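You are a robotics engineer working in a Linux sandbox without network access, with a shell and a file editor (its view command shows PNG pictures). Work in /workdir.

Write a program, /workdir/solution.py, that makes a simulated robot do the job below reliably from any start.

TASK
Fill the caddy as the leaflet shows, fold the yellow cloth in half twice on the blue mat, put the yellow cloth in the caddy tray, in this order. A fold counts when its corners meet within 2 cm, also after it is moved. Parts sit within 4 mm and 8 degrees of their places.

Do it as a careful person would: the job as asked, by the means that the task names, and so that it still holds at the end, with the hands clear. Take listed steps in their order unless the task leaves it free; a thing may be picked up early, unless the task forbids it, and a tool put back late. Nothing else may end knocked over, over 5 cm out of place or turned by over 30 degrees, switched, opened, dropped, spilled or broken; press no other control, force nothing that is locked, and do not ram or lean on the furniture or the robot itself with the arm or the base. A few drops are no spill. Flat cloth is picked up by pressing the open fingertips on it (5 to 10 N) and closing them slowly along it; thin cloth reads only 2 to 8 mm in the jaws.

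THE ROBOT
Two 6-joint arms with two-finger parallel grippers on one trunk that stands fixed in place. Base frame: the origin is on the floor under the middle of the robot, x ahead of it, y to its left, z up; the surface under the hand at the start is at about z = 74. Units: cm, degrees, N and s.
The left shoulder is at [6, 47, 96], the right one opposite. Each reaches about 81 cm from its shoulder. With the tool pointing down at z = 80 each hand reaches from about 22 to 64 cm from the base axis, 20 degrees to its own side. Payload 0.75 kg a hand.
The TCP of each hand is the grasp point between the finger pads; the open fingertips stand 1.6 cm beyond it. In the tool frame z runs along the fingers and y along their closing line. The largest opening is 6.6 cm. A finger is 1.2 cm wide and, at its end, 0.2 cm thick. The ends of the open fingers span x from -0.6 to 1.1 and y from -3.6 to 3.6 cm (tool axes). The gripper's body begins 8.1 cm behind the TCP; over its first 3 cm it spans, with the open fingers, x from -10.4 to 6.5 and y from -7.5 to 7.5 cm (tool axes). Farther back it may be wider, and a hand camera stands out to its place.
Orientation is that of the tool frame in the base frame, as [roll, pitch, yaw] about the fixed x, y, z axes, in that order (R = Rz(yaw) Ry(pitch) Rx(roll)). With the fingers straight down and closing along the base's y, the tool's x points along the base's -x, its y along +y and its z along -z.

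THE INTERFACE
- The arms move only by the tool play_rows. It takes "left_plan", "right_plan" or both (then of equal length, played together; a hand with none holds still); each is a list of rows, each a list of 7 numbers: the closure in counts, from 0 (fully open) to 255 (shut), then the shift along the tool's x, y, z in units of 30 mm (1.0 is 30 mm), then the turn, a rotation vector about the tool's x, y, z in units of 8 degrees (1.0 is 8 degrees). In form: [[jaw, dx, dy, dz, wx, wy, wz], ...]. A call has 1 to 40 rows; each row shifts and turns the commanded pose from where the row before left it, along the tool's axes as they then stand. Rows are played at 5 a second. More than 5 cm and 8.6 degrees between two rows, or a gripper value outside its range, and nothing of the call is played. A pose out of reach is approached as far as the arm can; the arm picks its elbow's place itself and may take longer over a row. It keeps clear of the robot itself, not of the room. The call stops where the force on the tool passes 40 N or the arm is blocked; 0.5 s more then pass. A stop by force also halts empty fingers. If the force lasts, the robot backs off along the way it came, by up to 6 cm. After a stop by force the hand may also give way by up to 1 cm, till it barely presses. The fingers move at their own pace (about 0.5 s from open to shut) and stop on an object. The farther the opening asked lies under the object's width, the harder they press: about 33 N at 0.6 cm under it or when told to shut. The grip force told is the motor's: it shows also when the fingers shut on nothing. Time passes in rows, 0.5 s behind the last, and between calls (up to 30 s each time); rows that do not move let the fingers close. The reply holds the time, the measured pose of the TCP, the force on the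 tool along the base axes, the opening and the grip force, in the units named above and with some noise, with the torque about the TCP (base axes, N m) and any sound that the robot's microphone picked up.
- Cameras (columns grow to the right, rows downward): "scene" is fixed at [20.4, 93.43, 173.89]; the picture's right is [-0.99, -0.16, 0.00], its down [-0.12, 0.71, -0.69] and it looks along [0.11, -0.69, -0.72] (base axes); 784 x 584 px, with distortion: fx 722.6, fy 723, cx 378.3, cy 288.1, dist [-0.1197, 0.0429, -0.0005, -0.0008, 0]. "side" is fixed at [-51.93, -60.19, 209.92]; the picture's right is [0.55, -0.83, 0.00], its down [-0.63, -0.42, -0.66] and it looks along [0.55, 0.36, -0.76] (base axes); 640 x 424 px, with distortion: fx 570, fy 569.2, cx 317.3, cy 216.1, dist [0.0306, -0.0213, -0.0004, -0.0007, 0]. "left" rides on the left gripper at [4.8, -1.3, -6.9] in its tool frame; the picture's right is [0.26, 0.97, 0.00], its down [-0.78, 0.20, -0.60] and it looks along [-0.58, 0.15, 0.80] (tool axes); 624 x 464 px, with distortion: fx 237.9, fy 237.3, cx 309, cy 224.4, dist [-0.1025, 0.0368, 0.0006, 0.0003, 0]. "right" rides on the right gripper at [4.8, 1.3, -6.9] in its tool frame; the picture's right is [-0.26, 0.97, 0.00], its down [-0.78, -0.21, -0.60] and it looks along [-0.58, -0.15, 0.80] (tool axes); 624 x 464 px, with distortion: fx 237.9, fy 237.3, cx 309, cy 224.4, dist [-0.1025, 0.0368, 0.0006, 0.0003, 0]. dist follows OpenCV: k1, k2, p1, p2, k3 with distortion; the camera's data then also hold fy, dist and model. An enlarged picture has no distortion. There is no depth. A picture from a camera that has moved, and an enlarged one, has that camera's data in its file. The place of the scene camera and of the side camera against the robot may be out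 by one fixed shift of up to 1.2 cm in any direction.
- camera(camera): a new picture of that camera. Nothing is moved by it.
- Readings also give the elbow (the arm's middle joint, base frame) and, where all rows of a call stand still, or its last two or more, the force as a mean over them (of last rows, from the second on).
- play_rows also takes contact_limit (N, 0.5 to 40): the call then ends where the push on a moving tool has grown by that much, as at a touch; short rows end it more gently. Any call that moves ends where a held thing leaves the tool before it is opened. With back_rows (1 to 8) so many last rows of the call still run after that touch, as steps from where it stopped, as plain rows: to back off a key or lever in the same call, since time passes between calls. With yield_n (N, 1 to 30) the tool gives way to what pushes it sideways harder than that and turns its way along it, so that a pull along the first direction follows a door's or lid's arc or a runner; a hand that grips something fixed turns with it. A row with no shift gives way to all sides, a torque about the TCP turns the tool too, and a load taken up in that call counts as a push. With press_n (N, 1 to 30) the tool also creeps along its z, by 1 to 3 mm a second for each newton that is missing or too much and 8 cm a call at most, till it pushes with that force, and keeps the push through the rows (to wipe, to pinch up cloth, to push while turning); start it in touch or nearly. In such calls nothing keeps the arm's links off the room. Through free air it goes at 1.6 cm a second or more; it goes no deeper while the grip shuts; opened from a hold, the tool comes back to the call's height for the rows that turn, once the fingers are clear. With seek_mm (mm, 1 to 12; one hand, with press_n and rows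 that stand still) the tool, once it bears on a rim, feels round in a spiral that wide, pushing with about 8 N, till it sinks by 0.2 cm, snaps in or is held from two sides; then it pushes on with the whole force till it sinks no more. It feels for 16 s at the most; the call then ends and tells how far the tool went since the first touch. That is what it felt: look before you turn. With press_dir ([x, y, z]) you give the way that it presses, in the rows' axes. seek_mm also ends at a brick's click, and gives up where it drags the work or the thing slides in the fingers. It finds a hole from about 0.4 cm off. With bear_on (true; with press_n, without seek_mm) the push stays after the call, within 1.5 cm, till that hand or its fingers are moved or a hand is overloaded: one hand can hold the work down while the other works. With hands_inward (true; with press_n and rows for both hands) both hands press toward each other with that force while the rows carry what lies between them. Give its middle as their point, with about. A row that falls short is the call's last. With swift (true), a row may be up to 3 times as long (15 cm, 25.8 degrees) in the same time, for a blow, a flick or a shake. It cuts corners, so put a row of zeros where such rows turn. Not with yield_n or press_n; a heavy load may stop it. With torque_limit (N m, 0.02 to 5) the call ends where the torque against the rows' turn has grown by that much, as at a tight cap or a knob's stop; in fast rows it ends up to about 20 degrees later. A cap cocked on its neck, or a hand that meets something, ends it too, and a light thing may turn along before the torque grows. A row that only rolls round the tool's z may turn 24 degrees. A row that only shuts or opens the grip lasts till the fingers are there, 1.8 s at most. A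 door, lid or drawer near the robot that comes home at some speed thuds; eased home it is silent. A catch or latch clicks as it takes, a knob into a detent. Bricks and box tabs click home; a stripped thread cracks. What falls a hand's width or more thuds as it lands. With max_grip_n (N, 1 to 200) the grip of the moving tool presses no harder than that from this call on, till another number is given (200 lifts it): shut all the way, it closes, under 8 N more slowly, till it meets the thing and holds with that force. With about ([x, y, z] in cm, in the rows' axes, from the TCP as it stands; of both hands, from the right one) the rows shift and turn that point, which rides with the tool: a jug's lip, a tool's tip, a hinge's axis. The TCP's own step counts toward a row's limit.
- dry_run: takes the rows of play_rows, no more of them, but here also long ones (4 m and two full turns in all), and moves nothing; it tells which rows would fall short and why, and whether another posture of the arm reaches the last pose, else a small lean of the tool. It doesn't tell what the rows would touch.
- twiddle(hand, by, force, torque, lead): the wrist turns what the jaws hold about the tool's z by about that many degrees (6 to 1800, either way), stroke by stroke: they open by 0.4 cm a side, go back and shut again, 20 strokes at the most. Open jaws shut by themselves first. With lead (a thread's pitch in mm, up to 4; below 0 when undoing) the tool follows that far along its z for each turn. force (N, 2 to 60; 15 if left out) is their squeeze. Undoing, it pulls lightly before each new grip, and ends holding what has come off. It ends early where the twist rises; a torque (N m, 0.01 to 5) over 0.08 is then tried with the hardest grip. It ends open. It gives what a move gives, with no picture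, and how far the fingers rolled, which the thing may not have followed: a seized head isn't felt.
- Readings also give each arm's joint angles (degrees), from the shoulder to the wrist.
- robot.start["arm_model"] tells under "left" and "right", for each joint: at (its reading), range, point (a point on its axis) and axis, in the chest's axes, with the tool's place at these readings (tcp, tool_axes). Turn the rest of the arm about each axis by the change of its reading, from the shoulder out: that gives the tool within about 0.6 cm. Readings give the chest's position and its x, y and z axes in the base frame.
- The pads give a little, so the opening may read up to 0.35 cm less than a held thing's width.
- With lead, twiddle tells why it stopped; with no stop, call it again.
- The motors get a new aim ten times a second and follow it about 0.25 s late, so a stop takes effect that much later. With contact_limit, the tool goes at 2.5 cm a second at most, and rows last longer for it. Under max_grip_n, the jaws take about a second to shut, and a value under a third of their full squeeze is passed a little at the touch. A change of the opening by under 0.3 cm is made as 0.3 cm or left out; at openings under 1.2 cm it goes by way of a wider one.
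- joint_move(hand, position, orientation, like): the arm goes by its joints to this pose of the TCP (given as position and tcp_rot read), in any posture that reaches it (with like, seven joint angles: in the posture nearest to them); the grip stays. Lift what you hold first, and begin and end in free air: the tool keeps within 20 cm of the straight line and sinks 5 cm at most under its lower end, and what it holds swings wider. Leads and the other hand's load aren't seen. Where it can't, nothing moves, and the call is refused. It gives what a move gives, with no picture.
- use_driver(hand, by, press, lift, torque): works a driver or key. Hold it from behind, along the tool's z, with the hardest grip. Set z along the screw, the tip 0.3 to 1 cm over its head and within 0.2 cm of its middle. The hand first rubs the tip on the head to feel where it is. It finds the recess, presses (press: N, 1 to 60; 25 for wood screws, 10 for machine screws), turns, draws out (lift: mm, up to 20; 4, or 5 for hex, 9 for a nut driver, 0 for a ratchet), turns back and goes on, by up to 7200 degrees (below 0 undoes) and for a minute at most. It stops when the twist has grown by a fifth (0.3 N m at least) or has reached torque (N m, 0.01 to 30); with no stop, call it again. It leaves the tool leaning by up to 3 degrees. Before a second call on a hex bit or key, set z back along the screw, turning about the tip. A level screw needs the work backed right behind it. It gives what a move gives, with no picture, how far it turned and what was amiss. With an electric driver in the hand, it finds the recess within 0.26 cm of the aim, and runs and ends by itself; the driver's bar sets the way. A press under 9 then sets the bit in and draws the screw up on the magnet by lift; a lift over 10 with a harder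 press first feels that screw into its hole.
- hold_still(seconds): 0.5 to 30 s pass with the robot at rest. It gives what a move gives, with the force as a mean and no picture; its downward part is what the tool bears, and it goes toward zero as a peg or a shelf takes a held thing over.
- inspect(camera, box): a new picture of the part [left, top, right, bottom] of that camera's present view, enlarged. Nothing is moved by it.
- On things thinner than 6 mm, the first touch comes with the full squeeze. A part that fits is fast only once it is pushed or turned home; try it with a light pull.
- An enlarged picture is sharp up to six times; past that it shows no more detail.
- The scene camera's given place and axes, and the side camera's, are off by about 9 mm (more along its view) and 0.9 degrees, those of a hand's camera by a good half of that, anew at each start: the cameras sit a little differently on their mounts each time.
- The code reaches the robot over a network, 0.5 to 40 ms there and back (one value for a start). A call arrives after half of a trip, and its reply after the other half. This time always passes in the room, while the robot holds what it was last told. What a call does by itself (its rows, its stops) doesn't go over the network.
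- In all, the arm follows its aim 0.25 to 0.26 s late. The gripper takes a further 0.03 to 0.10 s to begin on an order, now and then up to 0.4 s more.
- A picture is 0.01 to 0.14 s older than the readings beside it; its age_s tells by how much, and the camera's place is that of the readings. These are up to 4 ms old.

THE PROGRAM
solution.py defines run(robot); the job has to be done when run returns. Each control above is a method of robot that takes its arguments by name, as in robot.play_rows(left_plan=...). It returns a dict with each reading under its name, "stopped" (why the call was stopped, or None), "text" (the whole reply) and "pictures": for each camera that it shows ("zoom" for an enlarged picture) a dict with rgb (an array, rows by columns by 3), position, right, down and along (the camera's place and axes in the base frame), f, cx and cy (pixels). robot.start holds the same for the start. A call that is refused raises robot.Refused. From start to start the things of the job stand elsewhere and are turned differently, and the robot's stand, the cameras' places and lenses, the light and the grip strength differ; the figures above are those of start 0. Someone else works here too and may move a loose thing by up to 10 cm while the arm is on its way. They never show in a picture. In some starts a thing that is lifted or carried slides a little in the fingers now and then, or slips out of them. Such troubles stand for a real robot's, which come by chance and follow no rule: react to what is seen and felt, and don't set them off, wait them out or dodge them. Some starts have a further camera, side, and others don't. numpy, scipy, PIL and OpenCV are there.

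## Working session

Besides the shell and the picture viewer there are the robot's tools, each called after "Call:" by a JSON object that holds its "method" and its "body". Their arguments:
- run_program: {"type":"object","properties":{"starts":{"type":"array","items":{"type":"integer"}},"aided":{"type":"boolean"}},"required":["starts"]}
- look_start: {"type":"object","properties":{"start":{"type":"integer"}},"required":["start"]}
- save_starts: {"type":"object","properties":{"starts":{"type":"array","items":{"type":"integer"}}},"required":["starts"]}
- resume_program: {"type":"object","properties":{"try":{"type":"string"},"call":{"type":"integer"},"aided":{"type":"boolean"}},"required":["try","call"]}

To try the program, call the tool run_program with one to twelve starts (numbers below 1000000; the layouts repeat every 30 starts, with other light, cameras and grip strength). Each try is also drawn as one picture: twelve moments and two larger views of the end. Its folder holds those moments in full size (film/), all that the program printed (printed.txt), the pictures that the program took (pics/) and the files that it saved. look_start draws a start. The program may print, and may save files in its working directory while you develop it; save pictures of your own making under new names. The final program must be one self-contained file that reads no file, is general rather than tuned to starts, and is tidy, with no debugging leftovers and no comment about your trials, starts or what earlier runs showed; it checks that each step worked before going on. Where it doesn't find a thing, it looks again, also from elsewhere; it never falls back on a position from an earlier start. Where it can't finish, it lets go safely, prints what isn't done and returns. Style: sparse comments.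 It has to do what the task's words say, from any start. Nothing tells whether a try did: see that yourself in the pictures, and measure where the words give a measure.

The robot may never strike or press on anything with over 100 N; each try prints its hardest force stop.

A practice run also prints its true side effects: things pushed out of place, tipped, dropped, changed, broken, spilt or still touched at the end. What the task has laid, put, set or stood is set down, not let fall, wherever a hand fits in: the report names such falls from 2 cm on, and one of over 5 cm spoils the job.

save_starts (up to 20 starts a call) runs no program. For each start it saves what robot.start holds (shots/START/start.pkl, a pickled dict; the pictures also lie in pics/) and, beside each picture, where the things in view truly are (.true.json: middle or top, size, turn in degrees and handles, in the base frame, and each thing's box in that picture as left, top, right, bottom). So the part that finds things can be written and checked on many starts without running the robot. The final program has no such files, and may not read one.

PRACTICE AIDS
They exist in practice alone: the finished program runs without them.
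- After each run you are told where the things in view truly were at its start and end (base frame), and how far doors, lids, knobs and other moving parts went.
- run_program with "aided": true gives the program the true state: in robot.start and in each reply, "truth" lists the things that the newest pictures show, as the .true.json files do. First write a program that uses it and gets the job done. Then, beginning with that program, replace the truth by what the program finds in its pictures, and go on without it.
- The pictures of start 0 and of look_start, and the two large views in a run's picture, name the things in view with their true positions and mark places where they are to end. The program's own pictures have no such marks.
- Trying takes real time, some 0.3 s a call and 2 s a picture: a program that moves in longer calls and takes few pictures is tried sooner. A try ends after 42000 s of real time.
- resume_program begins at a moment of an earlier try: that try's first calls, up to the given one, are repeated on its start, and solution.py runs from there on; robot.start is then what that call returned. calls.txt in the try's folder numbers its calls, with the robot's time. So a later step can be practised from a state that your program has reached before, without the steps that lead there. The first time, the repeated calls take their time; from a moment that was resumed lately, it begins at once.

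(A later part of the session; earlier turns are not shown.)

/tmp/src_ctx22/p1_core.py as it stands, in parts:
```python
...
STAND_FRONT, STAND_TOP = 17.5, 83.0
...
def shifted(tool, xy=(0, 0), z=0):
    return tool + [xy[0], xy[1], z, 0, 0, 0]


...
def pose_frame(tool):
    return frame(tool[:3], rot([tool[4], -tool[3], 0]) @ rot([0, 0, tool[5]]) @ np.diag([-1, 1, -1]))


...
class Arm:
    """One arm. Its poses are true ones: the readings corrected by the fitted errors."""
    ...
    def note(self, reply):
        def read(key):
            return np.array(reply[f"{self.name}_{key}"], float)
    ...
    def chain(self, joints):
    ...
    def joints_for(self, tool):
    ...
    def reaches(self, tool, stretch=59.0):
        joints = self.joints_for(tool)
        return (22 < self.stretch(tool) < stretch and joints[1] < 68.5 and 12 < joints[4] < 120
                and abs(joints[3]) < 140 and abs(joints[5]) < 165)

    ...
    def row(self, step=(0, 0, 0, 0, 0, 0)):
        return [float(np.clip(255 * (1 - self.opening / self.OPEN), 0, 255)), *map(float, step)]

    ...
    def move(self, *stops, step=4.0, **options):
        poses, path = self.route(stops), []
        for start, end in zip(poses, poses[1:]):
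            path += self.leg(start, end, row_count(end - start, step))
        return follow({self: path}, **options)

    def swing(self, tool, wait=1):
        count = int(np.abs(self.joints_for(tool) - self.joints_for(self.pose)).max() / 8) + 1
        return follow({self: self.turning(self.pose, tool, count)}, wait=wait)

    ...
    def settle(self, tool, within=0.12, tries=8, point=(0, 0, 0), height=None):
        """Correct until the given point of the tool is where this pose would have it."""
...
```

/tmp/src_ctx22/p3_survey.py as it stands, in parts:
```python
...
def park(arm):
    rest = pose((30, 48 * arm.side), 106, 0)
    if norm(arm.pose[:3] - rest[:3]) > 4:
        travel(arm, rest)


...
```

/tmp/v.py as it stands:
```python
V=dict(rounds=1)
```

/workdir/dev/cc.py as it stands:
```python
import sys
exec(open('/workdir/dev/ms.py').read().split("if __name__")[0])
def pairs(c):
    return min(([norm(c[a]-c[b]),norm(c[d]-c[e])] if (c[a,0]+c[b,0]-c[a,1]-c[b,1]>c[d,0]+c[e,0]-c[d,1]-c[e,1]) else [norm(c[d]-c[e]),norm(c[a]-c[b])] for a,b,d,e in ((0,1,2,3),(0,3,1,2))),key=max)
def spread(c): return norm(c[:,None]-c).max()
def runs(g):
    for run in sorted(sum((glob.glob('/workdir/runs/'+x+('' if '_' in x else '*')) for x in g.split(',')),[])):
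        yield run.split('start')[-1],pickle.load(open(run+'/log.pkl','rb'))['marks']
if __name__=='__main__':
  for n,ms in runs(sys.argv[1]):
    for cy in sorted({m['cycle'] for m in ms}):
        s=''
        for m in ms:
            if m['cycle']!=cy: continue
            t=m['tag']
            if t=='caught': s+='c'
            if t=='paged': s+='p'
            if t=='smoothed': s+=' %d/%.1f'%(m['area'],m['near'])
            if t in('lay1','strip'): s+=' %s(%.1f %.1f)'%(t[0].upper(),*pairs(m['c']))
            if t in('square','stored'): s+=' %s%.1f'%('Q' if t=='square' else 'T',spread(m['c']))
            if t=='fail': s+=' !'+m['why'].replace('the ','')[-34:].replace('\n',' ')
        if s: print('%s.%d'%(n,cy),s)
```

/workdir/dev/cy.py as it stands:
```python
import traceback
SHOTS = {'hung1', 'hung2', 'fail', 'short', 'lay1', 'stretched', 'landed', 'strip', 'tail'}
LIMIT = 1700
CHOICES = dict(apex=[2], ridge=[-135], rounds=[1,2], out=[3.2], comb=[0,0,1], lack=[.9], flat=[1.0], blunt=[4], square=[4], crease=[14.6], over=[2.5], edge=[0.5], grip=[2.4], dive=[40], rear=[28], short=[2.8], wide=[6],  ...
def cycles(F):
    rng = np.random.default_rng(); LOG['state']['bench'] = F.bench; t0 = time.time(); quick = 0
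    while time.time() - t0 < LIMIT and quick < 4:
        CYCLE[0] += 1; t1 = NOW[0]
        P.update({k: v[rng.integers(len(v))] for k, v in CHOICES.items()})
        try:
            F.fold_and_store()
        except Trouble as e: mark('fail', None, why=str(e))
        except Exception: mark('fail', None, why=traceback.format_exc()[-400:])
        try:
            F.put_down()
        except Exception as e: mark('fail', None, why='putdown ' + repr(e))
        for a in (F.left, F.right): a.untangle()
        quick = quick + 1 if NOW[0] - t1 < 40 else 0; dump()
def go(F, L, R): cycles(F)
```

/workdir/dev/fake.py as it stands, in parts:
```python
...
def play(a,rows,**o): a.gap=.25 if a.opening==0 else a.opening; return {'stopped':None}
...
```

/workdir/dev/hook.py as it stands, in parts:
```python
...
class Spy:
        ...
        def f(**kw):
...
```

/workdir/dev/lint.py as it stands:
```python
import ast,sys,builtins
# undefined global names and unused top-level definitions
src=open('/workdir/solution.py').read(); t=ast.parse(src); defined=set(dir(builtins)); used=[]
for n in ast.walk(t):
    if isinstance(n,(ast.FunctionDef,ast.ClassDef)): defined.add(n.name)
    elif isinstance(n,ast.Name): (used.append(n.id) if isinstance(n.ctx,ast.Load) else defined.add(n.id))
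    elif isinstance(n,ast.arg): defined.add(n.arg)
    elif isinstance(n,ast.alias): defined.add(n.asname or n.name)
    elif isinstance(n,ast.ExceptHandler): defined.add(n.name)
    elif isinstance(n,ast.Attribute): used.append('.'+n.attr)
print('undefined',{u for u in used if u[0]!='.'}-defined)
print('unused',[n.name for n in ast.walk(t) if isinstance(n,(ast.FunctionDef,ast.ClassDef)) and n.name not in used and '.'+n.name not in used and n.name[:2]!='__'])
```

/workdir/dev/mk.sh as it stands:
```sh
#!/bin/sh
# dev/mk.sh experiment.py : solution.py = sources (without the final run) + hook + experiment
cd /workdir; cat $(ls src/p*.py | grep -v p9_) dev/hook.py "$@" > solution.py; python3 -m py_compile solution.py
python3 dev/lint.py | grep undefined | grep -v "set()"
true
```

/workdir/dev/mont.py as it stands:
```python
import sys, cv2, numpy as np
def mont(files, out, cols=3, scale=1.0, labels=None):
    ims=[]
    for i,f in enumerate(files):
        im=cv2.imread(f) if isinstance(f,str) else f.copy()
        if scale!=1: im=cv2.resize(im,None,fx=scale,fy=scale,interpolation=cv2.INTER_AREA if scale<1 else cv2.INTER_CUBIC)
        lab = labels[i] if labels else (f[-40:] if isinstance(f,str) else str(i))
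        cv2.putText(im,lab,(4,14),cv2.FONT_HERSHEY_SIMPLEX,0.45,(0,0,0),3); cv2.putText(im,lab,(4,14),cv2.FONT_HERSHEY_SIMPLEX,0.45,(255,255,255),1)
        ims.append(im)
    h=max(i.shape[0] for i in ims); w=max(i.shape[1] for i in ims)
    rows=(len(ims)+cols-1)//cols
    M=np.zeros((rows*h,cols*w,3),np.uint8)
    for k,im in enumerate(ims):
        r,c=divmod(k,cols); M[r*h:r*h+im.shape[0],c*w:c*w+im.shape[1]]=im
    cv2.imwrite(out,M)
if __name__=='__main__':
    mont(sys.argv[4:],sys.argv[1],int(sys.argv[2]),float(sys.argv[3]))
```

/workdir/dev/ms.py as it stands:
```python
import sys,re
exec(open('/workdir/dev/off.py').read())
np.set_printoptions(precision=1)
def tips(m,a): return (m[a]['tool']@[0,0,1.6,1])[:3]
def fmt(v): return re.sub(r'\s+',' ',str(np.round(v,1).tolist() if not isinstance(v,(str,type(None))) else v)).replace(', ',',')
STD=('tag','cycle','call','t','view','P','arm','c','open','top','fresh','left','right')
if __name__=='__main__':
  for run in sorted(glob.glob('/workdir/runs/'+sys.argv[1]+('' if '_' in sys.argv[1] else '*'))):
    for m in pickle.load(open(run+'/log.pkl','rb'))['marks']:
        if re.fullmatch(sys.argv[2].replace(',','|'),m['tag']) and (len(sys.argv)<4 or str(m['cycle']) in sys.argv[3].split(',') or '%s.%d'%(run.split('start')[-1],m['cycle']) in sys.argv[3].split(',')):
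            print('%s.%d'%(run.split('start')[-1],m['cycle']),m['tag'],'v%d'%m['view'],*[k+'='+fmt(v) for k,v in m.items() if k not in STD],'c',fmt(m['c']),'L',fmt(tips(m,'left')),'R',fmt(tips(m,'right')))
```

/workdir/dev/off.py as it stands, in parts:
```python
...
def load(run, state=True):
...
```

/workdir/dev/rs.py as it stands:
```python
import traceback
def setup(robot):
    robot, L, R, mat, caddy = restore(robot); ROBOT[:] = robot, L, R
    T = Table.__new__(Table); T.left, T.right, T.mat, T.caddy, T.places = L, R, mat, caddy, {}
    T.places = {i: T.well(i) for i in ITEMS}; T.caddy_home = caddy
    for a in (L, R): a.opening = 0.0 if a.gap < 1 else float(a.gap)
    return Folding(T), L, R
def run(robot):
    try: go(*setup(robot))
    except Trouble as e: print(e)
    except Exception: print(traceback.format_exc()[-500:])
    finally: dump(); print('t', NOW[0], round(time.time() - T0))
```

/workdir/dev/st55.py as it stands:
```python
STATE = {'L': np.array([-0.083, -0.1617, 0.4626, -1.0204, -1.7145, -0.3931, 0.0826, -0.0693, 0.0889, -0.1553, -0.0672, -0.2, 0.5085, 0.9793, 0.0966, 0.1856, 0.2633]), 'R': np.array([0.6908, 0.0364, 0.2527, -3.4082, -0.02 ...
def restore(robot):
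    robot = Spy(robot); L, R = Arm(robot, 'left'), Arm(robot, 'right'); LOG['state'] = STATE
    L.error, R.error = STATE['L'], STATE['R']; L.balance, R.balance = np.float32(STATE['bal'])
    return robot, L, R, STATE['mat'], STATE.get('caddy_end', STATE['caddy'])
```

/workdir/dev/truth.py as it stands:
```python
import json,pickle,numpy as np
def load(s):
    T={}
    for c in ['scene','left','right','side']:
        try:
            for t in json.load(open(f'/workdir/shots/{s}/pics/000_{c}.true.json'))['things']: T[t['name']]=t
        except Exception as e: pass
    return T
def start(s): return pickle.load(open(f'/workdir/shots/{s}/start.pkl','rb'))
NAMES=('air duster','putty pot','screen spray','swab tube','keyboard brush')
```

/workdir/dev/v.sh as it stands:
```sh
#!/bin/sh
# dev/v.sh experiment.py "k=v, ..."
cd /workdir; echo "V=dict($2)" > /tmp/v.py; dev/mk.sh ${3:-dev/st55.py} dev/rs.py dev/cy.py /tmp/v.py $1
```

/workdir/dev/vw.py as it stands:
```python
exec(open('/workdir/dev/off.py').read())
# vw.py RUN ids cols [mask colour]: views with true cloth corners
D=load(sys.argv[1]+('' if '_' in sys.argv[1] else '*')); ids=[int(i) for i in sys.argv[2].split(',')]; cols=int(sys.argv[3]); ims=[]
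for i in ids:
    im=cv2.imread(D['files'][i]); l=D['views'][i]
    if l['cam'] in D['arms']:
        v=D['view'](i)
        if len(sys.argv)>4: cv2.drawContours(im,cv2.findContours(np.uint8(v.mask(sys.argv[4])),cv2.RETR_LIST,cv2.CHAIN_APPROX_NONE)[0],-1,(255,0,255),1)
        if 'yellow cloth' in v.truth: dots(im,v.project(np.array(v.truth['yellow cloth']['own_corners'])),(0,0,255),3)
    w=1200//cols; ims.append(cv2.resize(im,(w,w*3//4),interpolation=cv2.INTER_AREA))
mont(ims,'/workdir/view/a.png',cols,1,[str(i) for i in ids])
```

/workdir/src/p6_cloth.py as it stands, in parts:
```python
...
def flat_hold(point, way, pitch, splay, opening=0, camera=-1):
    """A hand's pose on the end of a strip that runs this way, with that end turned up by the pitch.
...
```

```bash
cd /workdir && cat > dev/sc.py <<'EOF'
# stand rounds: measured hangs, true overhang corners, scoop results
exec(open('/workdir/dev/cc.py').read().split("if __name__=='__main__':\n  for n")[0])
for n,ms in runs(sys.argv[1]):
    s=''
    for m in ms:
        t=m['tag']; c=m['c']; f=c[np.argsort(c[:,0])[2:]]; f=f[np.argsort(f[:,1])]
        if t=='tail': s+='\n%s.%d v%d sp%.1f h%s true%s'%(n,m['cycle'],m['view'],m['span'],fmt(m['hangs']),fmt(f[:,0]-m['behind']))
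        if t=='strip': s+='\n%s.%d v%d STRIP'%(n,m['cycle'],m['view'])
        if t in('landed','strip'): s+=' at%s'%fmt(f[:,[0,2]]-[17.5,83])
        if t=='end': s+=' (%.1f,%.1f)'%(m['out'],m['droop'])
        if t=='shut': s+='%s%.1f'%(m['arm'][0].upper(),m['gap'])
        if t=='smoothed': s+=' => %d/%.1f'%(m['area'],m['near'])
    print(s,end='')
EOF
python3 dev/sc.py 132
```

```text
101.1 v96 sp25.4 h[17.0,25.0] true[25.1,24.2] at[[2.5,-4.2],[-1.7,0.4]] (1.0,5.5)R0.0 (2.3,4.3)R0.0 (1.0,5.7)R0.0
101.2 v136 sp24.5 h[24.8,23.8] true[24.8,23.0] at[[1.4,-2.6],[0.5,-2.5]] (1.0,3.5)R1.9 (0.5,3.8)L2.4
103.1 v92 sp23.8 h[26.0,25.0] true[25.3,24.4] at[[1.7,-1.9],[1.7,-1.6]] (-0.1,3.2)R0.0 (1.1,2.3)R0.0 (1.0,2.3)R0.0
103.2 v131 sp25.9 h[24.0,25.4] true[23.2,25.0] at[[1.4,-1.9],[0.4,-2.2]] (-0.1,3.1)R0.0 (1.0,2.3)R0.0 (1.0,2.3)R0.0
107.2 v110 sp22.0 h[21.4,25.6] true[20.6,24.4] at[[2.1,-0.2],[1.5,0.1]] (2.6,1.9)R2.0 (2.9,0.7)L1.8
107.2 v122 sp26.0 h[26.0,27.0] true[24.8,25.8] at[[1.4,-0.4],[2.0,-0.7]] (2.0,1.2)R1.8 (2.5,1.2)L2.0
107.2 v134 sp24.6 h[27.2,27.4] true[26.0,25.7] => 98/0.7
107.2 v143 STRIP at[[2.8,-0.6],[2.2,-1.0]] (3.2,1.0)R2.6 (3.5,0.4)L2.6
110.1 v95 sp23.0 h[24.2,26.0] true[22.5,25.6] at[[0.0,-1.5],[1.7,-1.3]] (0.5,2.7)R1.3 (1.6,2.0)L2.0
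110.1 v107 sp26.9 h[27.2,28.6] true[28.2,28.3] at[[1.4,-3.8],[0.8,-2.5]] (0.4,4.3)R0.0 (0.2,4.5)R0.0 (0.2,4.5)R0.0
110.3 v170 sp23.6 h[25.6,27.2] true[24.9,26.7] at[[2.3,-0.4],[1.7,-1.9]] (1.7,1.6)R0.0 (1.9,1.5)R0.0 (1.6,1.6)R0.0
113.1 v96 sp25.5 h[25.0,27.8] true[24.5,28.2] at[[2.1,-1.9],[1.3,-2.8]] (0.4,3.2)R0.0 (0.7,3.4)R0.0 (0.7,3.4)R0.0
113.2 v136 sp25.4 h[25.2,26.0] true[25.1,25.1] at[[2.2,-1.6],[1.6,-1.6]] (0.8,2.7)R1.8 (1.9,2.2)L1.8
113.2 v148 sp26.6 h[27.2,26.8] true[26.9,26.2] at[[1.5,-1.9],[1.0,-2.6]] (0.8,2.5)R1.8 (1.9,2.5)L1.8
113.2 v160 sp26.8 h[27.2,26.2] true[27.1,25.1] at[[2.2,-2.1],[1.5,-1.3]] (0.7,2.8)R1.6 (2.0,1.9)L1.8
113.2 v172 sp27.7 h[27.6,26.0] true[27.4,26.3] at[[1.5,-1.7],[0.2,-2.9]] (0.8,2.5)R1.8 (1.0,3.4)L1.8
113.2 v184 sp26.7 h[27.2,26.2] true[27.1,24.9] at[[2.4,-1.8],[1.8,-1.3]] (0.5,2.8)R1.6 (1.9,2.0)L1.8
113.2 v196 sp27.4 h[27.2,27.2] true[26.9,26.3] at[[1.4,-2.2],[1.1,-2.3]] (1.1,2.5)R1.8 (1.6,2.3)L1.8
113.2 v208 sp27.4 h[26.8,27.4] true[26.7,26.5] at[[1.8,-2.2],[0.9,-2.3]] (0.7,3.0)R0.0 (1.7,2.3)R0.0 (1.7,2.2)R0.0
118.1 v94 sp23.7 h[20.8,23.8] true[24.0,22.7] at[[2.3,-4.3],[1.4,-1.4]] (1.1,5.3)R1.7 (1.4,3.0)L1.7
118.1 v106 sp28.9 h[28.8,27.0] true[27.6,26.4] at[[2.0,-1.4],[1.8,-2.3]] (1.7,2.3)R1.7 (0.7,3.2)L1.7
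118.1 v118 sp25.8 h[26.4,27.4] true[26.4,26.4] => 100/0.6
118.1 v127 STRIP at[[2.1,-2.2],[2.4,-2.9]] (1.7,3.4)R2.5 (2.9,2.0)L2.2
119.2 v113 sp22.0 h[24.2,25.2] true[22.5,24.6] at[[0.9,-1.1],[1.4,-2.2]] (1.3,2.2)R0.0 (1.9,1.9)R0.0 (1.9,1.9)R0.0
119.3 v152 sp23.4 h[26.0,26.6] true[25.5,25.9] at[[1.4,-2.6],[2.1,-1.2]] (0.7,3.2)R0.0 (1.9,2.5)R0.0 (1.9,2.5)R0.0
120.2 v142 sp25.5 h[25.8,26.0] true[25.0,25.0] at[[2.0,-0.7],[1.8,-1.0]] (2.3,0.8)R2.0 (2.0,1.5)L2.0
120.2 v154 sp25.4 h[27.4,27.4] true[26.4,26.5] => 91/3.3
120.2 v169 sp23.7 h[25.6,25.8] true[24.8,24.9] at[[0.9,-2.1],[1.4,-1.8]] (0.5,2.7)R2.5 (1.4,2.2)L1.7
120.2 v181 sp27.6 h[26.6,27.0] true[25.2,26.4] at[[1.7,-0.4],[1.4,-2.0]] (2.2,0.4)R2.0 (1.9,2.2)L2.0
120.2 v193 sp25.6 h[27.2,27.4] true[26.7,26.5] => 89/2.9
120.2 v208 sp23.6 h[25.4,25.4] true[24.8,24.9] at[[0.7,-2.1],[0.5,-2.3]] (0.5,2.3)R0.0 (0.5,2.5)R0.0 (0.5,2.5)R0.0
121.2 v116 sp24.3 h[24.0,25.2] true[23.3,24.4] at[[1.6,0.0],[1.6,-0.4]] (1.9,0.5)R2.0 (2.0,0.5)L2.0
121.2 v128 sp25.0 h[28.8,27.8] true[27.9,26.1] at[[1.6,-1.9],[2.5,0.3]] (0.4,2.8)R2.0 (2.6,1.3)L2.0
121.2 v140 sp26.2 h[25.6,28.6] true[26.5,27.8] at[[1.0,-3.6],[0.9,-2.3]] (0.7,4.0)R2.0 (0.1,3.4)L2.0
121.2 v152 sp25.6 h[25.8,27.0] true[24.9,26.5] => 98/0.6
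121.2 v160 STRIP at[[2.5,0.0],[2.6,-0.9]] (2.5,1.8)R2.3 (2.8,1.6)L2.3
124.5 v167 sp23.1 h[24.4,24.2] true[24.4,23.7] at[[2.2,-1.8],[1.6,-1.7]] (0.2,2.8)R0.0 (0.5,2.7)R0.0 (0.2,2.8)R0.0
126.2 v120 sp25.2 h[25.0,24.4] true[24.6,23.4] at[[2.1,-1.9],[2.4,-0.9]] (0.5,3.1)R1.6 (2.2,2.0)L2.0
126.2 v132 sp26.7 h[27.8,27.0] true[27.0,26.4] at[[2.0,-0.5],[1.7,-2.2]] (2.0,1.8)R2.0 (0.2,3.2)L2.0
126.2 v144 sp25.2 h[27.4,27.2] true[27.0,26.5] => 99/0.5
126.2 v152 STRIP at[[2.9,-1.4],[2.2,-1.9]] (1.3,2.5)R2.3 (3.2,1.5)L2.3
128.2 v137 sp24.4 h[24.8,23.4] true[25.0,21.0] at[[0.8,-2.5],[1.4,-0.4]] (1.0,3.0)R1.2 (1.4,1.6)L2.0
```

```bash
cd /workdir && python3 dev/ms.py 132 end,shut,short 103.1,110.3,119.3,124.5 | cut -c1-220 | awk 'NR%6<3 && NR%6>0 || /short/'; python3 dev/vw.py 132_start103 94,95,96,97,98,99 3; cp view/a.png /tmp/a1.png; python3 dev/vw.py 132_start110 172,173,174 3; python3 -c "
import cv2,numpy as np
cv2.imwrite('view/a.png',np.vstack([cv2.imread('/tmp/a1.png'),cv2.imread('view/a.png')]))"
```

```text
103.1 end v95 y=-10.8 out=-0.1 droop=3.2 c [[19.2,18.4,81.4],[18.9,-11.2,80.9],[-8.5,-11.1,84.5],[-2.4,15.3,84.7]] L [-3.9,13.7,86.6] R [23.8,-7.8,84.4]
103.1 shut v96 gap=0.0 c [[19.1,18.3,81.5],[18.0,-10.0,84.5],[-8.5,-11.1,84.5],[-2.4,15.2,84.6]] L [-3.9,13.7,86.6] R [17.8,-8.1,85.5]
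110.3 end v173 y=-12.0 out=1.7 droop=1.6 c [[19.7,-12.2,82.4],[19.3,17.2,81.2],[-6.5,15.7,88.0],[-3.7,-10.7,84.6]] L [-6.1,13.4,86.6] R [24.0,-9.0,84.3]
110.3 shut v174 gap=0.0 c [[17.0,-10.0,85.7],[19.3,17.1,81.2],[-6.5,15.7,88.0],[-3.7,-10.7,84.6]] L [-6.1,13.4,86.6] R [17.8,-9.3,85.3]
119.3 end v155 y=-12.1 out=0.7 droop=3.2 c [[18.9,-12.0,80.3],[19.6,17.0,81.9],[-4.7,16.5,86.1],[-8.5,-11.6,83.5]] L [-5.6,13.3,86.5] R [24.0,-9.3,84.5]
119.3 shut v156 gap=0.0 c [[19.4,-11.9,80.4],[19.6,17.0,82.0],[-4.7,16.5,86.1],[-8.5,-11.6,83.5]] L [-5.6,13.3,86.5] R [17.9,-9.5,86.5]
124.5 end v170 y=-9.8 out=0.2 droop=2.8 c [[-4.4,-11.1,86.6],[19.2,-10.2,80.8],[18.9,19.1,81.2],[0.8,14.2,85.1]] L [-3.2,13.4,86.6] R [23.9,-6.8,84.2]
124.5 shut v171 gap=0.0 c [[-4.4,-11.1,86.6],[19.2,-10.2,80.8],[18.9,19.1,81.2],[0.8,14.2,85.1]] L [-3.2,13.4,86.6] R [18.0,-7.4,87.1]
```

View /workdir/view/a.png

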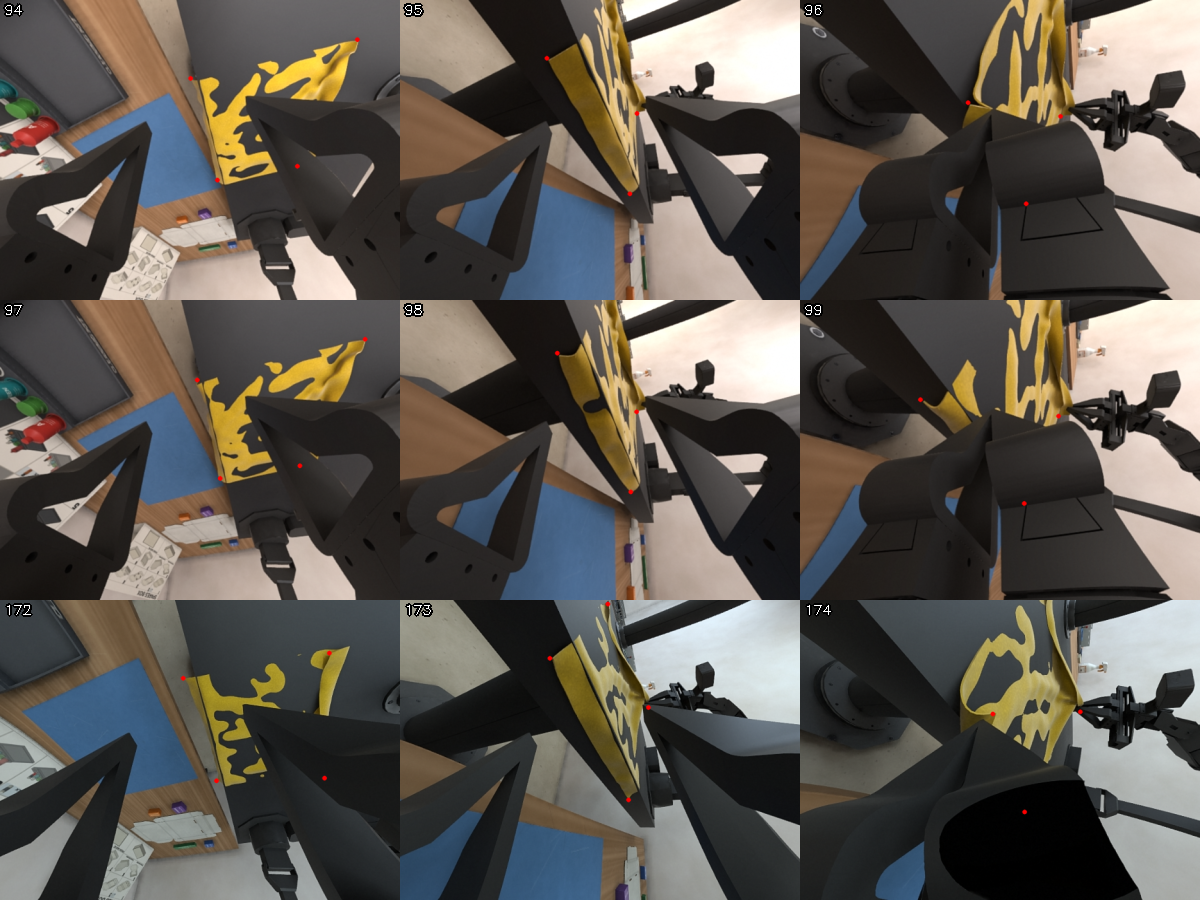

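```bash
cd /workdir && cat dev/off.py | head -30; cat > /tmp/t.py <<'EOF'
exec(open('/workdir/dev/cc.py').read().split("if __name__=='__main__':\n  for n")[0])
P.update(dive=40,rear=28)
for run in sorted(glob.glob('/workdir/runs/132*')):
    G=pickle.load(open(run+'/log.pkl','rb')); s=run[-3:]
    for name in ('right','left'):
        class Rb: start=G['start']
        a=Arm(Rb,name); a.error=G['state'][name[0].upper()]
        for pitch,splay,cam in ((180,-20*a.side,a.side),(204,-15*a.side,a.side),(180,-55*a.side,-1)):
            p=np.array([18.5,2+12*a.side,83.]); t=flat_hold(p,0,pitch,splay,0,cam)
            s+=' %s'%fmt(((a.chain(a.joints_for(t))@[0,0,1.6,1])[:3]-p)[[0,2]])
        ms=[m for m in G['marks'] if m['tag']=='shut' and m['arm']==name]
        if ms:
            m=ms[0]; r=G['views'][m['view']]['reply']; a.note(r); s+=' true%s read%s'%(fmt(tips(m,name)[[0,2]]-[17.5,83]),fmt((a.reading@[0,0,1.6,1])[[0,2]]-[17.5,83]))
        s+=' |'
    print(s)
EOF
python3 /tmp/t.py
```

```text
import sys, glob, pickle, os
sys.path.insert(0,'/workdir/dev')
exec(''.join(open(f).read() for f in sorted(glob.glob('/workdir/src/p*.py'))))
from mont import mont
import truth as TR
np.set_printoptions(precision=2,suppress=True,linewidth=200)
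class Rb: pass
def load(run, state=True):
    run = sorted(glob.glob('/workdir/runs/'+run))[-1]
    D=pickle.load(open(run+'/log.pkl','rb')); rb=Rb(); rb.start=D['start']
    arms={n:Arm(rb,n) for n in ('left','right')}
    if state and 'state' in D: arms['left'].error=D['state']['L']; arms['right'].error=D['state']['R']
    if state and 'bal' in D.get('state',{}): arms['left'].balance,arms['right'].balance=D['state']['bal']
    fs=[f for f in sorted(glob.glob(run+'/pics/*.png'),key=lambda f:int(f.split('/')[-1].split('_')[0])) if '/000_' not in f][-len(D['views']):]
    def view(i):
        l=D['views'][i]; a=arms[l['cam']]; a.note(l['reply'])
        v=View(a,dict(l['pic'],rgb=cv2.imread(fs[i])[...,::-1].copy())); v.call=l['call']; v.truth={t['name']:t for t in l['reply'].get('truth') or []}; v.tool=a.tool; v.log=l; v.file=fs[i]
        return v
    D.update(arms=arms,view=view,n=len(D['views']),files=fs,run=run)
    return D
def bgr(v): return cv2.imread(v.file)
def dots(im,px,col=(0,0,255),r=1,k=1):
    for p in np.reshape(px,(-1,2)):
        if np.abs(p).max()<5000: cv2.circle(im,(int((p[0]*k+(k-1)/2)*16),int((p[1]*k+(k-1)/2)*16)),int(r*16),col,-1,cv2.LINE_AA,4)
def top(D,i,centre,half=22,cell=.07,z=74.35):
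    l=D['views'][i]; sp=grid((0,0),half,cell); sp=np.stack([centre[0]-sp[...,1],centre[1]-sp[...,0]],-1)
    if l['cam'] in D['arms']: v=D['view'](i); cam=v.frame
    else: v=View(D['arms']['left'],dict(l['pic'],rgb=cv2.imread(D['files'][i]))); cam=v.reading
    im=np.uint8(sample(cv2.imread(D['files'][i]),v.project(at_height(sp,z),cam)))
    for t in l['reply'].get('truth') or []:Traceback (most recent call last):
  File "/tmp/t.py", line 2, in <module>
    P.update(dive=40,rear=28)
    ^
NameError: name 'P' is not defined. Did you mean: 'UP'?
```

```bash
cd /workdir && sed -i 's/^P.update(dive/P=dict(dive/' /tmp/t.py && python3 /tmp/t.py
```

```text
101 [-0.6,-0.3] [-0.6,-0.3] [-1.2,-0.2] true[2.7,0.8] read[2.1,0.3] | [0.8,0.6] [0.9,0.5] [1.6,0.4] true[0.5,1.6] read[1.3,2.2] |
103 [-0.2,-0.2] [-0.2,-0.2] [-0.3,-0.2] true[0.3,2.5] read[0.2,2.3] | [1.0,0.8] [1.2,0.7] [1.7,0.5] |
107 [0.4,1.3] [0.7,1.3] [1.1,1.0] true[-0.0,2.0] read[0.4,3.3] | [0.3,1.4] [0.8,1.4] [0.7,1.3] true[0.0,1.5] read[0.3,2.9] |
110 [0.1,-0.2] [0.0,-0.3] [0.2,-0.2] true[0.3,2.3] read[0.5,2.0] | [0.6,0.2] [0.6,0.2] [1.0,0.1] true[0.3,1.7] read[0.9,1.9] |
113 [0.2,-0.3] [0.0,-0.4] [0.6,-0.4] true[0.4,2.4] read[0.6,2.1] | [0.5,0.7] [0.8,0.8] [0.6,0.6] true[0.1,1.8] read[0.6,2.5] |
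118 [0.6,0.9] [0.9,0.9] [1.3,0.7] true[2.1,1.0] read[2.7,1.9] | [-0.6,-0.2] [-0.5,-0.1] [-0.9,-0.1] true[0.1,2.3] read[-0.5,2.1] |
119 [-0.6,-1.2] [-1.0,-1.3] [-1.2,-1.1] true[0.3,3.6] read[-0.2,2.4] | [-0.8,-0.7] [-0.9,-0.6] [-1.7,-0.5] |
120 [-0.2,0.4] [0.0,0.5] [-0.5,0.5] true[0.2,1.8] read[0.0,2.1] | [0.1,0.2] [0.1,0.2] [0.4,0.1] true[0.2,1.6] read[0.3,1.8] |
121 [0.2,0.3] [0.4,0.4] [0.4,0.3] true[0.2,1.8] read[0.4,2.2] | [0.2,0.2] [0.2,0.2] [0.4,0.1] true[-0.1,1.7] read[0.1,1.9] |
124 [-0.6,-1.7] [-1.1,-1.8] [-1.1,-1.6] true[0.5,4.1] read[-0.1,2.4] | [0.7,0.6] [0.9,0.7] [0.9,0.5] |
126 [0.4,-0.0] [0.4,-0.1] [0.8,-0.2] true[0.5,2.1] read[0.9,2.1] | [-0.1,-0.1] [-0.1,-0.1] [-0.4,-0.1] true[0.2,2.2] read[0.1,2.1] |
128 [1.3,1.2] [1.5,1.2] [2.3,0.8] true[0.0,2.1] read[1.3,3.5] | [0.8,0.7] [0.9,0.7] [1.5,0.5] true[0.2,1.7] read[1.0,2.3] |
```

```bash
cd /workdir && cat > dev/xg.py <<'EOF'
def run(robot):
    P.update(dive=40,rear=28)
    L,R=Arm(robot,'left'),Arm(robot,'right'); park(L)
    for pitch,splay,z,way in [(198,15,-1.5,0),(198,0,-1.5,0),(198,-20,-1.5,0),(198,30,-1.5,0),(198,0,-3.3,0),(198,0,-4.5,0),(198,0,-5.5,0),(198,0,0.4,0),(180,0,-1.5,0),(180,50,-0.5,0),(180,20,4,2),(180,55,4,2)]:
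        p=np.array([STAND_FRONT+(4 if way==0 else -.5),-10,STAND_TOP+z]); t=flat_hold(p,0,pitch,splay,6.6,-1)
        R.swing(shifted(t,(2,0),1)); R.move(t,wait=2); R.settle(t,.05,6)
        low=min((R.reading@[0,s*3.3,1.6,1] for s in(1,-1)),key=lambda q:q[2])[:3]-[STAND_FRONT,0,STAND_TOP]
        step=[*(-np.eye(3)[way]@R.reading[:3,:3]*.15/3),0,0,0]
        d=robot.dry_run(right_plan=[R.row(step)]*40)['text']
        r=R.play([R.row(step)]*24); end=min((R.reading@[0,s*3.3,1.6,1] for s in(1,-1)),key=lambda q:q[2])[:3]-[STAND_FRONT,0,STAND_TOP]
        print(pitch,splay,low[[0,2]].round(1),end[[0,2]].round(1),d[:(260 if splay==15 else 60)].replace('\n',' '))
        R.move(shifted(R.pose,(3,0),2*(way==2)),wait=1)
EOF
dev/mk.sh dev/xg.py; cat > /tmp/t2.py <<'EOF'
exec(open('/workdir/dev/cc.py').read().split("if __name__=='__main__':\n  for n")[0])
P=dict(dive=40,rear=28); out=[]
for run in sorted(glob.glob('/workdir/runs/1[0-3]*')+glob.glob('/workdir/runs/0[5-9]*')):
    try: G=pickle.load(open(run+'/log.pkl','rb')); G['state']['R']
    except Exception: continue
    for name in ('right','left'):
        class Rb: start=G['start']
        a=Arm(Rb,name); a.error=G['state'][name[0].upper()]; row=[]
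        for pitch,splay in product((185,198),(-35,-15,0,15,30)):
            p=np.array([18.5,2+12*a.side,82.]); t=flat_hold(p,0,pitch,-splay*a.side,6.6,a.side); tip=np.linalg.inv(pose_frame(t))@[*p,1]
            row.append(((a.chain(a.joints_for(t))@tip)[:3]-p)[0] if a.reaches(t) else -9)
        out.append(row)
out=np.array(out); print(len(out)); print(np.percentile(out,(2,5,10,25,50),axis=0)); print(np.percentile(out.max(1),(2,5,10,25,50)))
EOF
python3 /tmp/t2.py
```

```text
278
[[-9.  -0.4 -0.5 -0.7 -1.1 -9.  -9.  -0.7 -0.8 -1. ]
 [-9.  -0.3 -0.4 -0.6 -0.9 -9.  -9.  -0.5 -0.7 -0.9]
 [-9.  -0.2 -0.3 -0.5 -0.7 -9.  -9.  -0.3 -0.5 -0.8]
 [-9.  -0.1 -0.1 -0.2 -0.3 -9.  -9.  -0.  -0.1 -0.3]
 [-9.  -0.  -0.   0.  -0.  -9.  -0.7  0.   0.1  0.1]]
[-0.2 -0.2 -0.1  0.1  0.2]
```

Call:
{"method": "run_program", "body": {"starts": [0], "aided": true}}

```text
start 0: the program ran to its end; ended at 157 s after 104 calls; force stops 3, the hardest at 50 N; side effects: kit duster on the floor; picture: runs/133_start0/film.png
truly, at the start (base frame, cm): air duster middle [32.5, -5.3, 79.9], turned -26.0 degrees; putty pot middle [27.5, -19.3, 76.8], turned 145.0 degrees; screen spray middle [33.4, -12.1, 79.3], turned 169.0 degrees; swab tube middle [28.5, -10.8, 78.0], turned -97.0 degrees; keyboard brush middle [26.7, -27.7, 77.8], turned -112.0 degrees; yellow cloth middle [53.8, 16.8, 76.0], its own corners [[41.8, 19.5, 75.6], [45.9, 15.8, 74.3], [55.4, 5.0, 74.3], [58.7, 21.7, 77.6]], 29% lying open; blue mat top [50.5, 17.5, 74.2], turned -100.0 degrees; caddy tray top [46.5, -17.3, 74.4], turned -100.0 degrees; caddy middle [49.5, -17.8, 75.5], turned -100.0 degrees
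truly, at the end (base frame, cm): air duster middle [35.3, 16.4, 2.2], turned 146.0 degrees; putty pot middle [26.5, -19.6, 76.8], turned 148.0 degrees; screen spray middle [27.9, -16.4, 75.6], turned 58.0 degrees; swab tube middle [10.5, -15.5, 5.9], turned 102.0 degrees; keyboard brush middle [26.7, -27.7, 77.8], turned -112.0 degrees; yellow cloth middle [53.8, 16.8, 76.0], its own corners [[41.8, 19.5, 75.6], [45.9, 15.8, 74.3], [55.4, 5.0, 74.3], [58.7, 21.7, 77.6]], 29% lying open; blue mat top [50.5, 17.5, 74.2], turned -100.0 degrees; caddy tray top [46.5, -17.3, 74.4], turned -100.0 degrees; fan carton middle [50.7, 51.4, 75.2], turned -93.0 degrees; caddy middle [49.5, -17.9, 75.5], turned -100.0 degrees; white spares box right front ear middle [47.6, 60.8, 74.1], turned to -0.0 degrees (shut 90.0, open 0.0); white spares box right side middle [57.3, 59.1, 74.1], turned to 0.0 degrees (shut 90.0, open 0.0); white spares box inner wall middle [45.0, 73.7, 74.1], turned to 0.0 degrees (shut 90.0, open 0.0); white spares box wall top middle [47.5, 73.3, 74.1], turned to -0.0 degrees (shut 90.0, open 0.0); paste carton middle [62.6, 49.9, 75.1], turned -16.0 degrees; white spares box front wall middle [49.9, 72.9, 74.1], turned to -0.0 degrees (shut 90.0, open 0.0)
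truly, parts that move: white spares box right front ear turns from 90 (shut) to 0 (open) degrees: -0 at the start, -0 to -0 on the way, -0 at the end; white spares box right side turns from 90 (shut) to 0 (open) degrees: 0 at the start, 0 to 0 on the way, 0 at the end; white spares box inner wall turns from 90 (shut) to 0 (open) degrees: 0 at the start, 0 to 0 on the way, 0 at the end; white spares box wall top turns from 90 (shut) to 0 (open) degrees: -0 at the start, -0 to -0 on the way, -0 at the end; white spares box front wall turns from 90 (shut) to 0 (open) degrees: -0 at the start, -0 to -0 on the way, -0 at the end
198 15 [4.5 0.7] [1.  0.8] every row is in reach
198 0 [ 4.  -1.5] [ 0.4 -1.3] every row is in reach
198 -20 [ 4.3 -2.4] [ 0.7 -3.4] every row is in reach
198 30 [ 4.  -1.5] [ 0.6 -2.1] every row is in reach
198 0 [ 4.  -3.3] [ 0.6 -3.2] every row is in reach
198 0 [ 4.  -4.4] [ 0.4 -4.2] every row is in reach
198 0 [ 4.1 -5.5] [ 1.5 -6. ] every row is in reach
198 0 [4.  0.3] [0.4 0.4] every row is in reach
180 0 [ 4.  -1.3] [ 0.6 -1.6] every row is in reach
180 50 [ 3.9 -0.4] [ 0.8 -1.5] every row is in reach
180 20 [-0.5  4. ] [-0.4  1.7] every row is in reach
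180 55 [-0.5  4. ] [-0.3  1.4] every row is in reach
```

```bash
cd /workdir && cat > dev/xg.py <<'EOF'
def go(F,L,R):
    P.update(dive=40,rear=28); park(L)
    def low(): return (min((R.reading@[0,s*3.3,1.6,1] for s in(1,-1)),key=lambda q:q[2])[:3]-[STAND_FRONT,0,STAND_TOP])[[0,2]].round(2)
    R.opening=6.6; R.swing(flat_hold(np.array([24,-10,92.]),0,190,15,6.6,-1))
    for pitch,splay,z,way in [(198,15,-1.5,0),(198,0,-1.5,0),(190,-12,-1.5,0),(198,0,-4.2,0),(180,20,3,2),(180,55,3,2)]:
        p=np.array([STAND_FRONT+(2.5 if way==0 else -.5),-10,STAND_TOP+z]); t=flat_hold(p,0,pitch,splay,6.6,-1)
        R.move(shifted(t,(2*(way==0),0),way),t,wait=2); tr=[]
        for i in range(14):
            t=shifted(t,(-.25*(way==0),0),-.25*(way==2)); t0=NOW[0]; why=R.move(t,wait=2); tr.append(float(low()[way//2]))
            if why or NOW[0]-t0<.9 or tr[-1]<-.1: break
        print(pitch,splay,tr[-5:],low(),why,round(NOW[0]-t0,1),R.force)
        R.move(shifted(R.pose,(3,0),2*(way==2)),wait=1)
EOF
dev/v.sh dev/xg.py ""
```

```text
(no output)
```

Call:
{"method": "resume_program", "body": {"try": "126_start55", "call": 443, "aided": true}}

```text
start 55: the program ran to its end; ended at 800 s after 83 calls; force stops 1, the hardest at 40 N; side effects: none; picture: runs/134_start55/film.png
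truly, at the start (base frame, cm): air duster middle [30.6, -3.7, 79.9], turned -101.0 degrees; putty pot middle [28.4, -20.5, 76.8], turned 137.0 degrees; screen spray middle [32.1, -10.4, 79.3], turned 51.0 degrees; swab tube middle [29.6, 2.0, 78.0], turned 95.0 degrees; keyboard brush middle [26.2, -9.1, 77.8], turned -59.0 degrees; yellow cloth middle [55.0, 25.1, 76.1], its own corners [[43.8, 27.1, 75.4], [48.0, 23.1, 74.3], [58.9, 15.5, 74.3], [61.8, 37.7, 74.4]], 30% lying open; blue mat top [50.3, 23.5, 74.2], turned -98.0 degrees; caddy tray top [47.4, -11.4, 74.4], turned -98.0 degrees; caddy middle [50.3, -11.8, 75.5], turned -98.0 degrees
truly, at the end (base frame, cm): air duster middle [61.0, -6.7, 80.3], turned -157.0 degrees; putty pot middle [60.1, -11.9, 77.2], turned 99.0 degrees; screen spray middle [59.3, -16.6, 79.7], turned 106.0 degrees; swab tube middle [58.4, -20.9, 78.4], turned 101.0 degrees; keyboard brush middle [57.7, -24.6, 78.2], turned -49.0 degrees; yellow cloth middle [48.9, 20.7, 74.3], its own corners [[35.6, 36.5, 74.9], [33.3, 7.9, 75.3], [62.2, 4.5, 74.3], [64.8, 34.1, 74.4]], 100% lying open; blue mat top [50.3, 23.5, 74.2], turned -98.0 degrees; caddy tray top [46.3, -12.6, 74.4], turned -101.0 degrees; caddy middle [49.3, -13.2, 75.5], turned -101.0 degrees; fan carton middle [49.6, 57.4, 75.2], turned -91.0 degrees; white spares box right front ear middle [46.2, 66.7, 74.1], turned to -0.0 degrees (shut 90.0, open 0.0); white spares box right side middle [55.9, 65.3, 74.1], turned to 0.0 degrees (shut 90.0, open 0.0)
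truly, parts that move: white spares box right front ear turns from 90 (shut) to 0 (open) degrees: -0 at the start, -0 to -0 on the way, -0 at the end; white spares box right side turns from 90 (shut) to 0 (open) degrees: 0 at the start, 0 to 0 on the way, 0 at the end
198 15 [0.8, 0.75, 0.69, 0.65, 0.79] [ 0.79 -0.72] stopped in row 2 (right hand): the force on the tool passed its limit at 40 N (the readings are from after the stop) (hand on the robot's body); the commanded pose is now the measured one 0.7 [-0.4 -1.7  0.4]
198 0 [0.59, 0.39, 0.37, 0.35, 0.35] [ 0.35 -0.56] None 0.7 [12.4  6.3 -5.6]
190 -12 [0.19, 0.11, 0.05, 0.01, -0.0] [-0.   -0.65] None 0.7 [23.5 14.3 -9.3]
198 0 [-0.0] [-0.   -0.65] None 0.7 [24.1 14.1 -9.2]
180 20 [1.37, 1.34, 1.3, 1.19, 1.19] [-0.02  1.19] None 0.7 [-5.2 -9.7 14.3]
180 55 [1.59, 1.45, 1.24, 1.17, 1.17] [0.62 1.17] None 0.7 [-0.1  4.2  7.8]
t 800.0 66
```

```bash
cd /workdir && grep -E "STOP|TEXT" runs/134_start55/log.txt | cut -c1-300 | head -5; grep -hE "STOP|TEXT" runs/132*/log.txt | sed -E 's/^\[[^]]*\] //; s/[0-9.]+/N/g' | cut -c1-150 | sort | uniq -c | sort -rn | head
```

```text
[17 726 18] STOP play_rows stopped in row 2 (right hand): the force on the tool passed its limit at 40 N (the readings are from after the stop) (hand on the robot's body); the commanded pose is now the measured one
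[17 726 18] TEXT right joints allow a turn about the tool's z of: [10.0, -120.0] | stops so far: 1, the hardest at 40 N | stopped in row 2 (right hand): the force on the tool passed its limit at 40 N (the readings are from after the stop) (hand on the robot's body); the commanded pose is now the mea
[32 742 30] TEXT right hand out of reach, approached as far as the arm can: row 1 (row 1: the arm would meet the robot's body; short by 0.7 cm and 0.0 degrees) | right joints allow a turn about the tool's z of: [190.0, 0.0] | stops so far: 1, the hardest at 40 N
[48 760 41] TEXT right hand out of reach, approached as far as the arm can: row 1 (row 1: the arm would meet the robot's body; short by 0.7 cm and 1.0 degrees) | right joints allow a turn about the tool's z of: [180.0, 0.0] | stops so far: 1, the hardest at 40 N
[49 761 42] TEXT right hand out of reach, approached as far as the arm can: row 1 (row 1: the arm would meet the robot's body; short by 3.5 cm and 1.0 degrees) | right joints allow a turn about the tool's z of: [180.0, 0.0] | stops so far: 1, the hardest at 40 N
     12 TEXT right joints allow a turn about the tool's z of: [N, -N] | stops so far: N, the hardest at N N | stopped in row N (right hand): the force on the 
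     12 STOP play_rows stopped in row N (right hand): the force on the tool passed its limit at N N (the readings are from after the stop); the commanded pose
      9 STOP play_rows stopped in row N (left hand): the held thing left the tool; the commanded pose is now the measured one
      5 STOP play_rows stopped in row N (right hand): the held thing left the tool; the commanded pose is now the measured one
```

```bash
cd /workdir
cat dev/vw.py; cat > dev/mv.py <<'EOF'
# dev/mv.py RUN cols start:ids ...  several starts in one picture
import sys,subprocess,cv2,numpy as np
sys.path.insert(0,'/workdir/dev')
tiles=[]; cols=int(sys.argv[2])
for a in sys.argv[3:]:
    s,ids=a.split(':'); subprocess.run(['python3','dev/vw.py','%s_start%s'%(sys.argv[1],s),ids,str(cols)]); im=cv2.imread('view/a.png'); n=len(ids.split(',')); r=-(-n//cols); h=im.shape[0]//r; w=im.shape[1]//cols
    tiles+=[im[i//cols*h:i//cols*h+h,i%cols*w:i%cols*w+w] for i in range(n)]
tiles+=[0*tiles[0]]*(-len(tiles)%cols)
cv2.imwrite('view/a.png',np.vstack([np.hstack(tiles[i:i+cols]) for i in range(0,len(tiles),cols)]))
EOF
python3 dev/ms.py 132 tail,landed,shut,up,stretched,fail 101.2,128.2 | cut -c1-200 | sed -n '5,8p;14,17p';  python3 dev/ms.py 132 strip,shut,up,hung2,laid,down,square 121.2 | tail -9 | cut -c1-250; python3 dev/ms.py 132 fail 118.1 | cut -c1-500; python3 dev/mv.py 132 4 101:94,95 118:92,127 121:161,163,166,168
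```

```text
exec(open('/workdir/dev/off.py').read())
# vw.py RUN ids cols [mask colour]: views with true cloth corners
D=load(sys.argv[1]+('' if '_' in sys.argv[1] else '*')); ids=[int(i) for i in sys.argv[2].split(',')]; cols=int(sys.argv[3]); ims=[]
for i in ids:
    im=cv2.imread(D['files'][i]); l=D['views'][i]
    if l['cam'] in D['arms']:
        v=D['view'](i)
        if len(sys.argv)>4: cv2.drawContours(im,cv2.findContours(np.uint8(v.mask(sys.argv[4])),cv2.RETR_LIST,cv2.CHAIN_APPROX_NONE)[0],-1,(255,0,255),1)
        if 'yellow cloth' in v.truth: dots(im,v.project(np.array(v.truth['yellow cloth']['own_corners'])),(0,0,255),3)
    w=1200//cols; ims.append(cv2.resize(im,(w,w*3//4),interpolation=cv2.INTER_AREA))
mont(ims,'/workdir/view/a.png',cols,1,[str(i) for i in ids])
101.2 shut v140 gap=1.9 c [[18.4,18.1,80.5],[16.6,-9.2,85.2],[-3.3,-10.9,85.7],[0.0,14.6,86.3]] L [-2.9,13.6,86.6] R [18.2,-7.6,85.8]
101.2 shut v143 gap=2.4 c [[18.2,17.8,84.8],[16.7,-9.1,85.2],[-3.3,-10.9,85.7],[-2.0,16.7,85.5]] L [18.0,15.8,84.6] R [18.2,-7.6,85.8]
101.2 fail v144 why=the right hand does not hold the cloth c [[32.1,17.7,102.9],[37.0,19.7,78.6],[30.3,6.4,65.7],[36.8,26.2,79.4]] L [32.0,15.9,102.6] R [32.0,-7.7,102.8]
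128.2 stretched v122 before=40.0 span=41.1 c [[26.4,29.3,115.7],[25.9,6.2,99.9],[26.5,-16.0,116.5],[27.3,7.0,100.9]] L [26.5,26.9,114.0] R [26.4,-14.2,114.1]
128.2 up v145 c [[31.9,20.3,106.8],[32.3,-6.1,107.5],[27.3,-7.9,78.4],[30.1,20.3,77.6]] L [32.1,17.8,106.8] R [32.0,-6.5,106.3]
128.2 fail v146 why=the hands do not both hold the cloth c [[26.6,26.6,113.5],[25.6,30.2,88.4],[28.4,22.0,74.3],[24.3,27.3,85.0]] L [26.9,24.0,113.6] R [26.4,-9.6,114.1]
121.2 strip v160 c [[20.1,-4.1,82.1],[-9.3,-4.3,83.4],[-9.2,-4.9,83.8],[20.0,-4.9,83.0]] L [-5.5,7.9,85.9] R [17.3,7.9,86.2]
121.2 shut v163 gap=2.3 c [[19.4,-3.1,86.0],[-9.3,-4.2,83.4],[-9.1,-4.8,83.8],[19.2,-3.5,86.3]] L [-5.5,7.9,85.9] R [18.0,-2.2,85.3]
121.2 shut v166 gap=2.3 c [[19.4,-3.1,86.0],[-9.3,-4.2,83.4],[-9.1,-4.9,83.8],[19.3,-3.5,86.3]] L [18.0,7.0,85.1] R [18.0,-2.2,85.3]
121.2 up v167 c [[32.2,-3.4,108.2],[36.3,-3.7,79.0],[35.5,-4.6,79.1],[31.9,-3.9,107.9]] L [32.0,7.2,106.3] R [32.0,-2.5,106.3]
121.2 hung2 v168 c [[26.9,10.6,106.8],[28.5,10.3,77.2],[27.2,9.8,77.4],[26.6,10.2,106.5]] L [31.2,20.2,105.1] R [27.3,11.4,105.0]
121.2 laid v170 corner=[39.2,1.1] off=[5.7,-2.3] blunt=0.7 turn=-67.6 c [[43.0,4.0,84.4],[35.8,7.5,74.3],[35.2,8.0,75.0],[42.9,3.3,84.0]] L [48.4,12.9,82.3] R [43.9,4.4,82.5]
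121.2 down v171 c [[42.1,1.5,77.9],[35.3,8.5,74.3],[34.8,9.2,75.0],[41.9,0.8,77.6]] L [48.7,9.3,75.9] R [43.1,1.5,76.1]
121.2 square v172 sides=[16.1,16.6,16.5,14.7] lack=[0.1,1.8,0.1,0.1] yaw=-34.4 c [[40.5,0.6,75.0],[35.3,8.5,74.3],[34.8,9.2,75.0],[40.2,0.8,74.3]] L [46.0,5.7,91.7] R [31.7,-28.1,95.6]
121.2 square v173 sides=[20.1,16.5,17.0,13.8] lack=[0.1,1.9,0.0,0.2] yaw=246.6 c [[33.1,11.5,74.9],[39.0,18.8,74.3],[39.5,19.4,75.0],[33.3,11.9,74.3]] L [39.3,7.9,92.0] R [31.7,-28.1,95.6]
```

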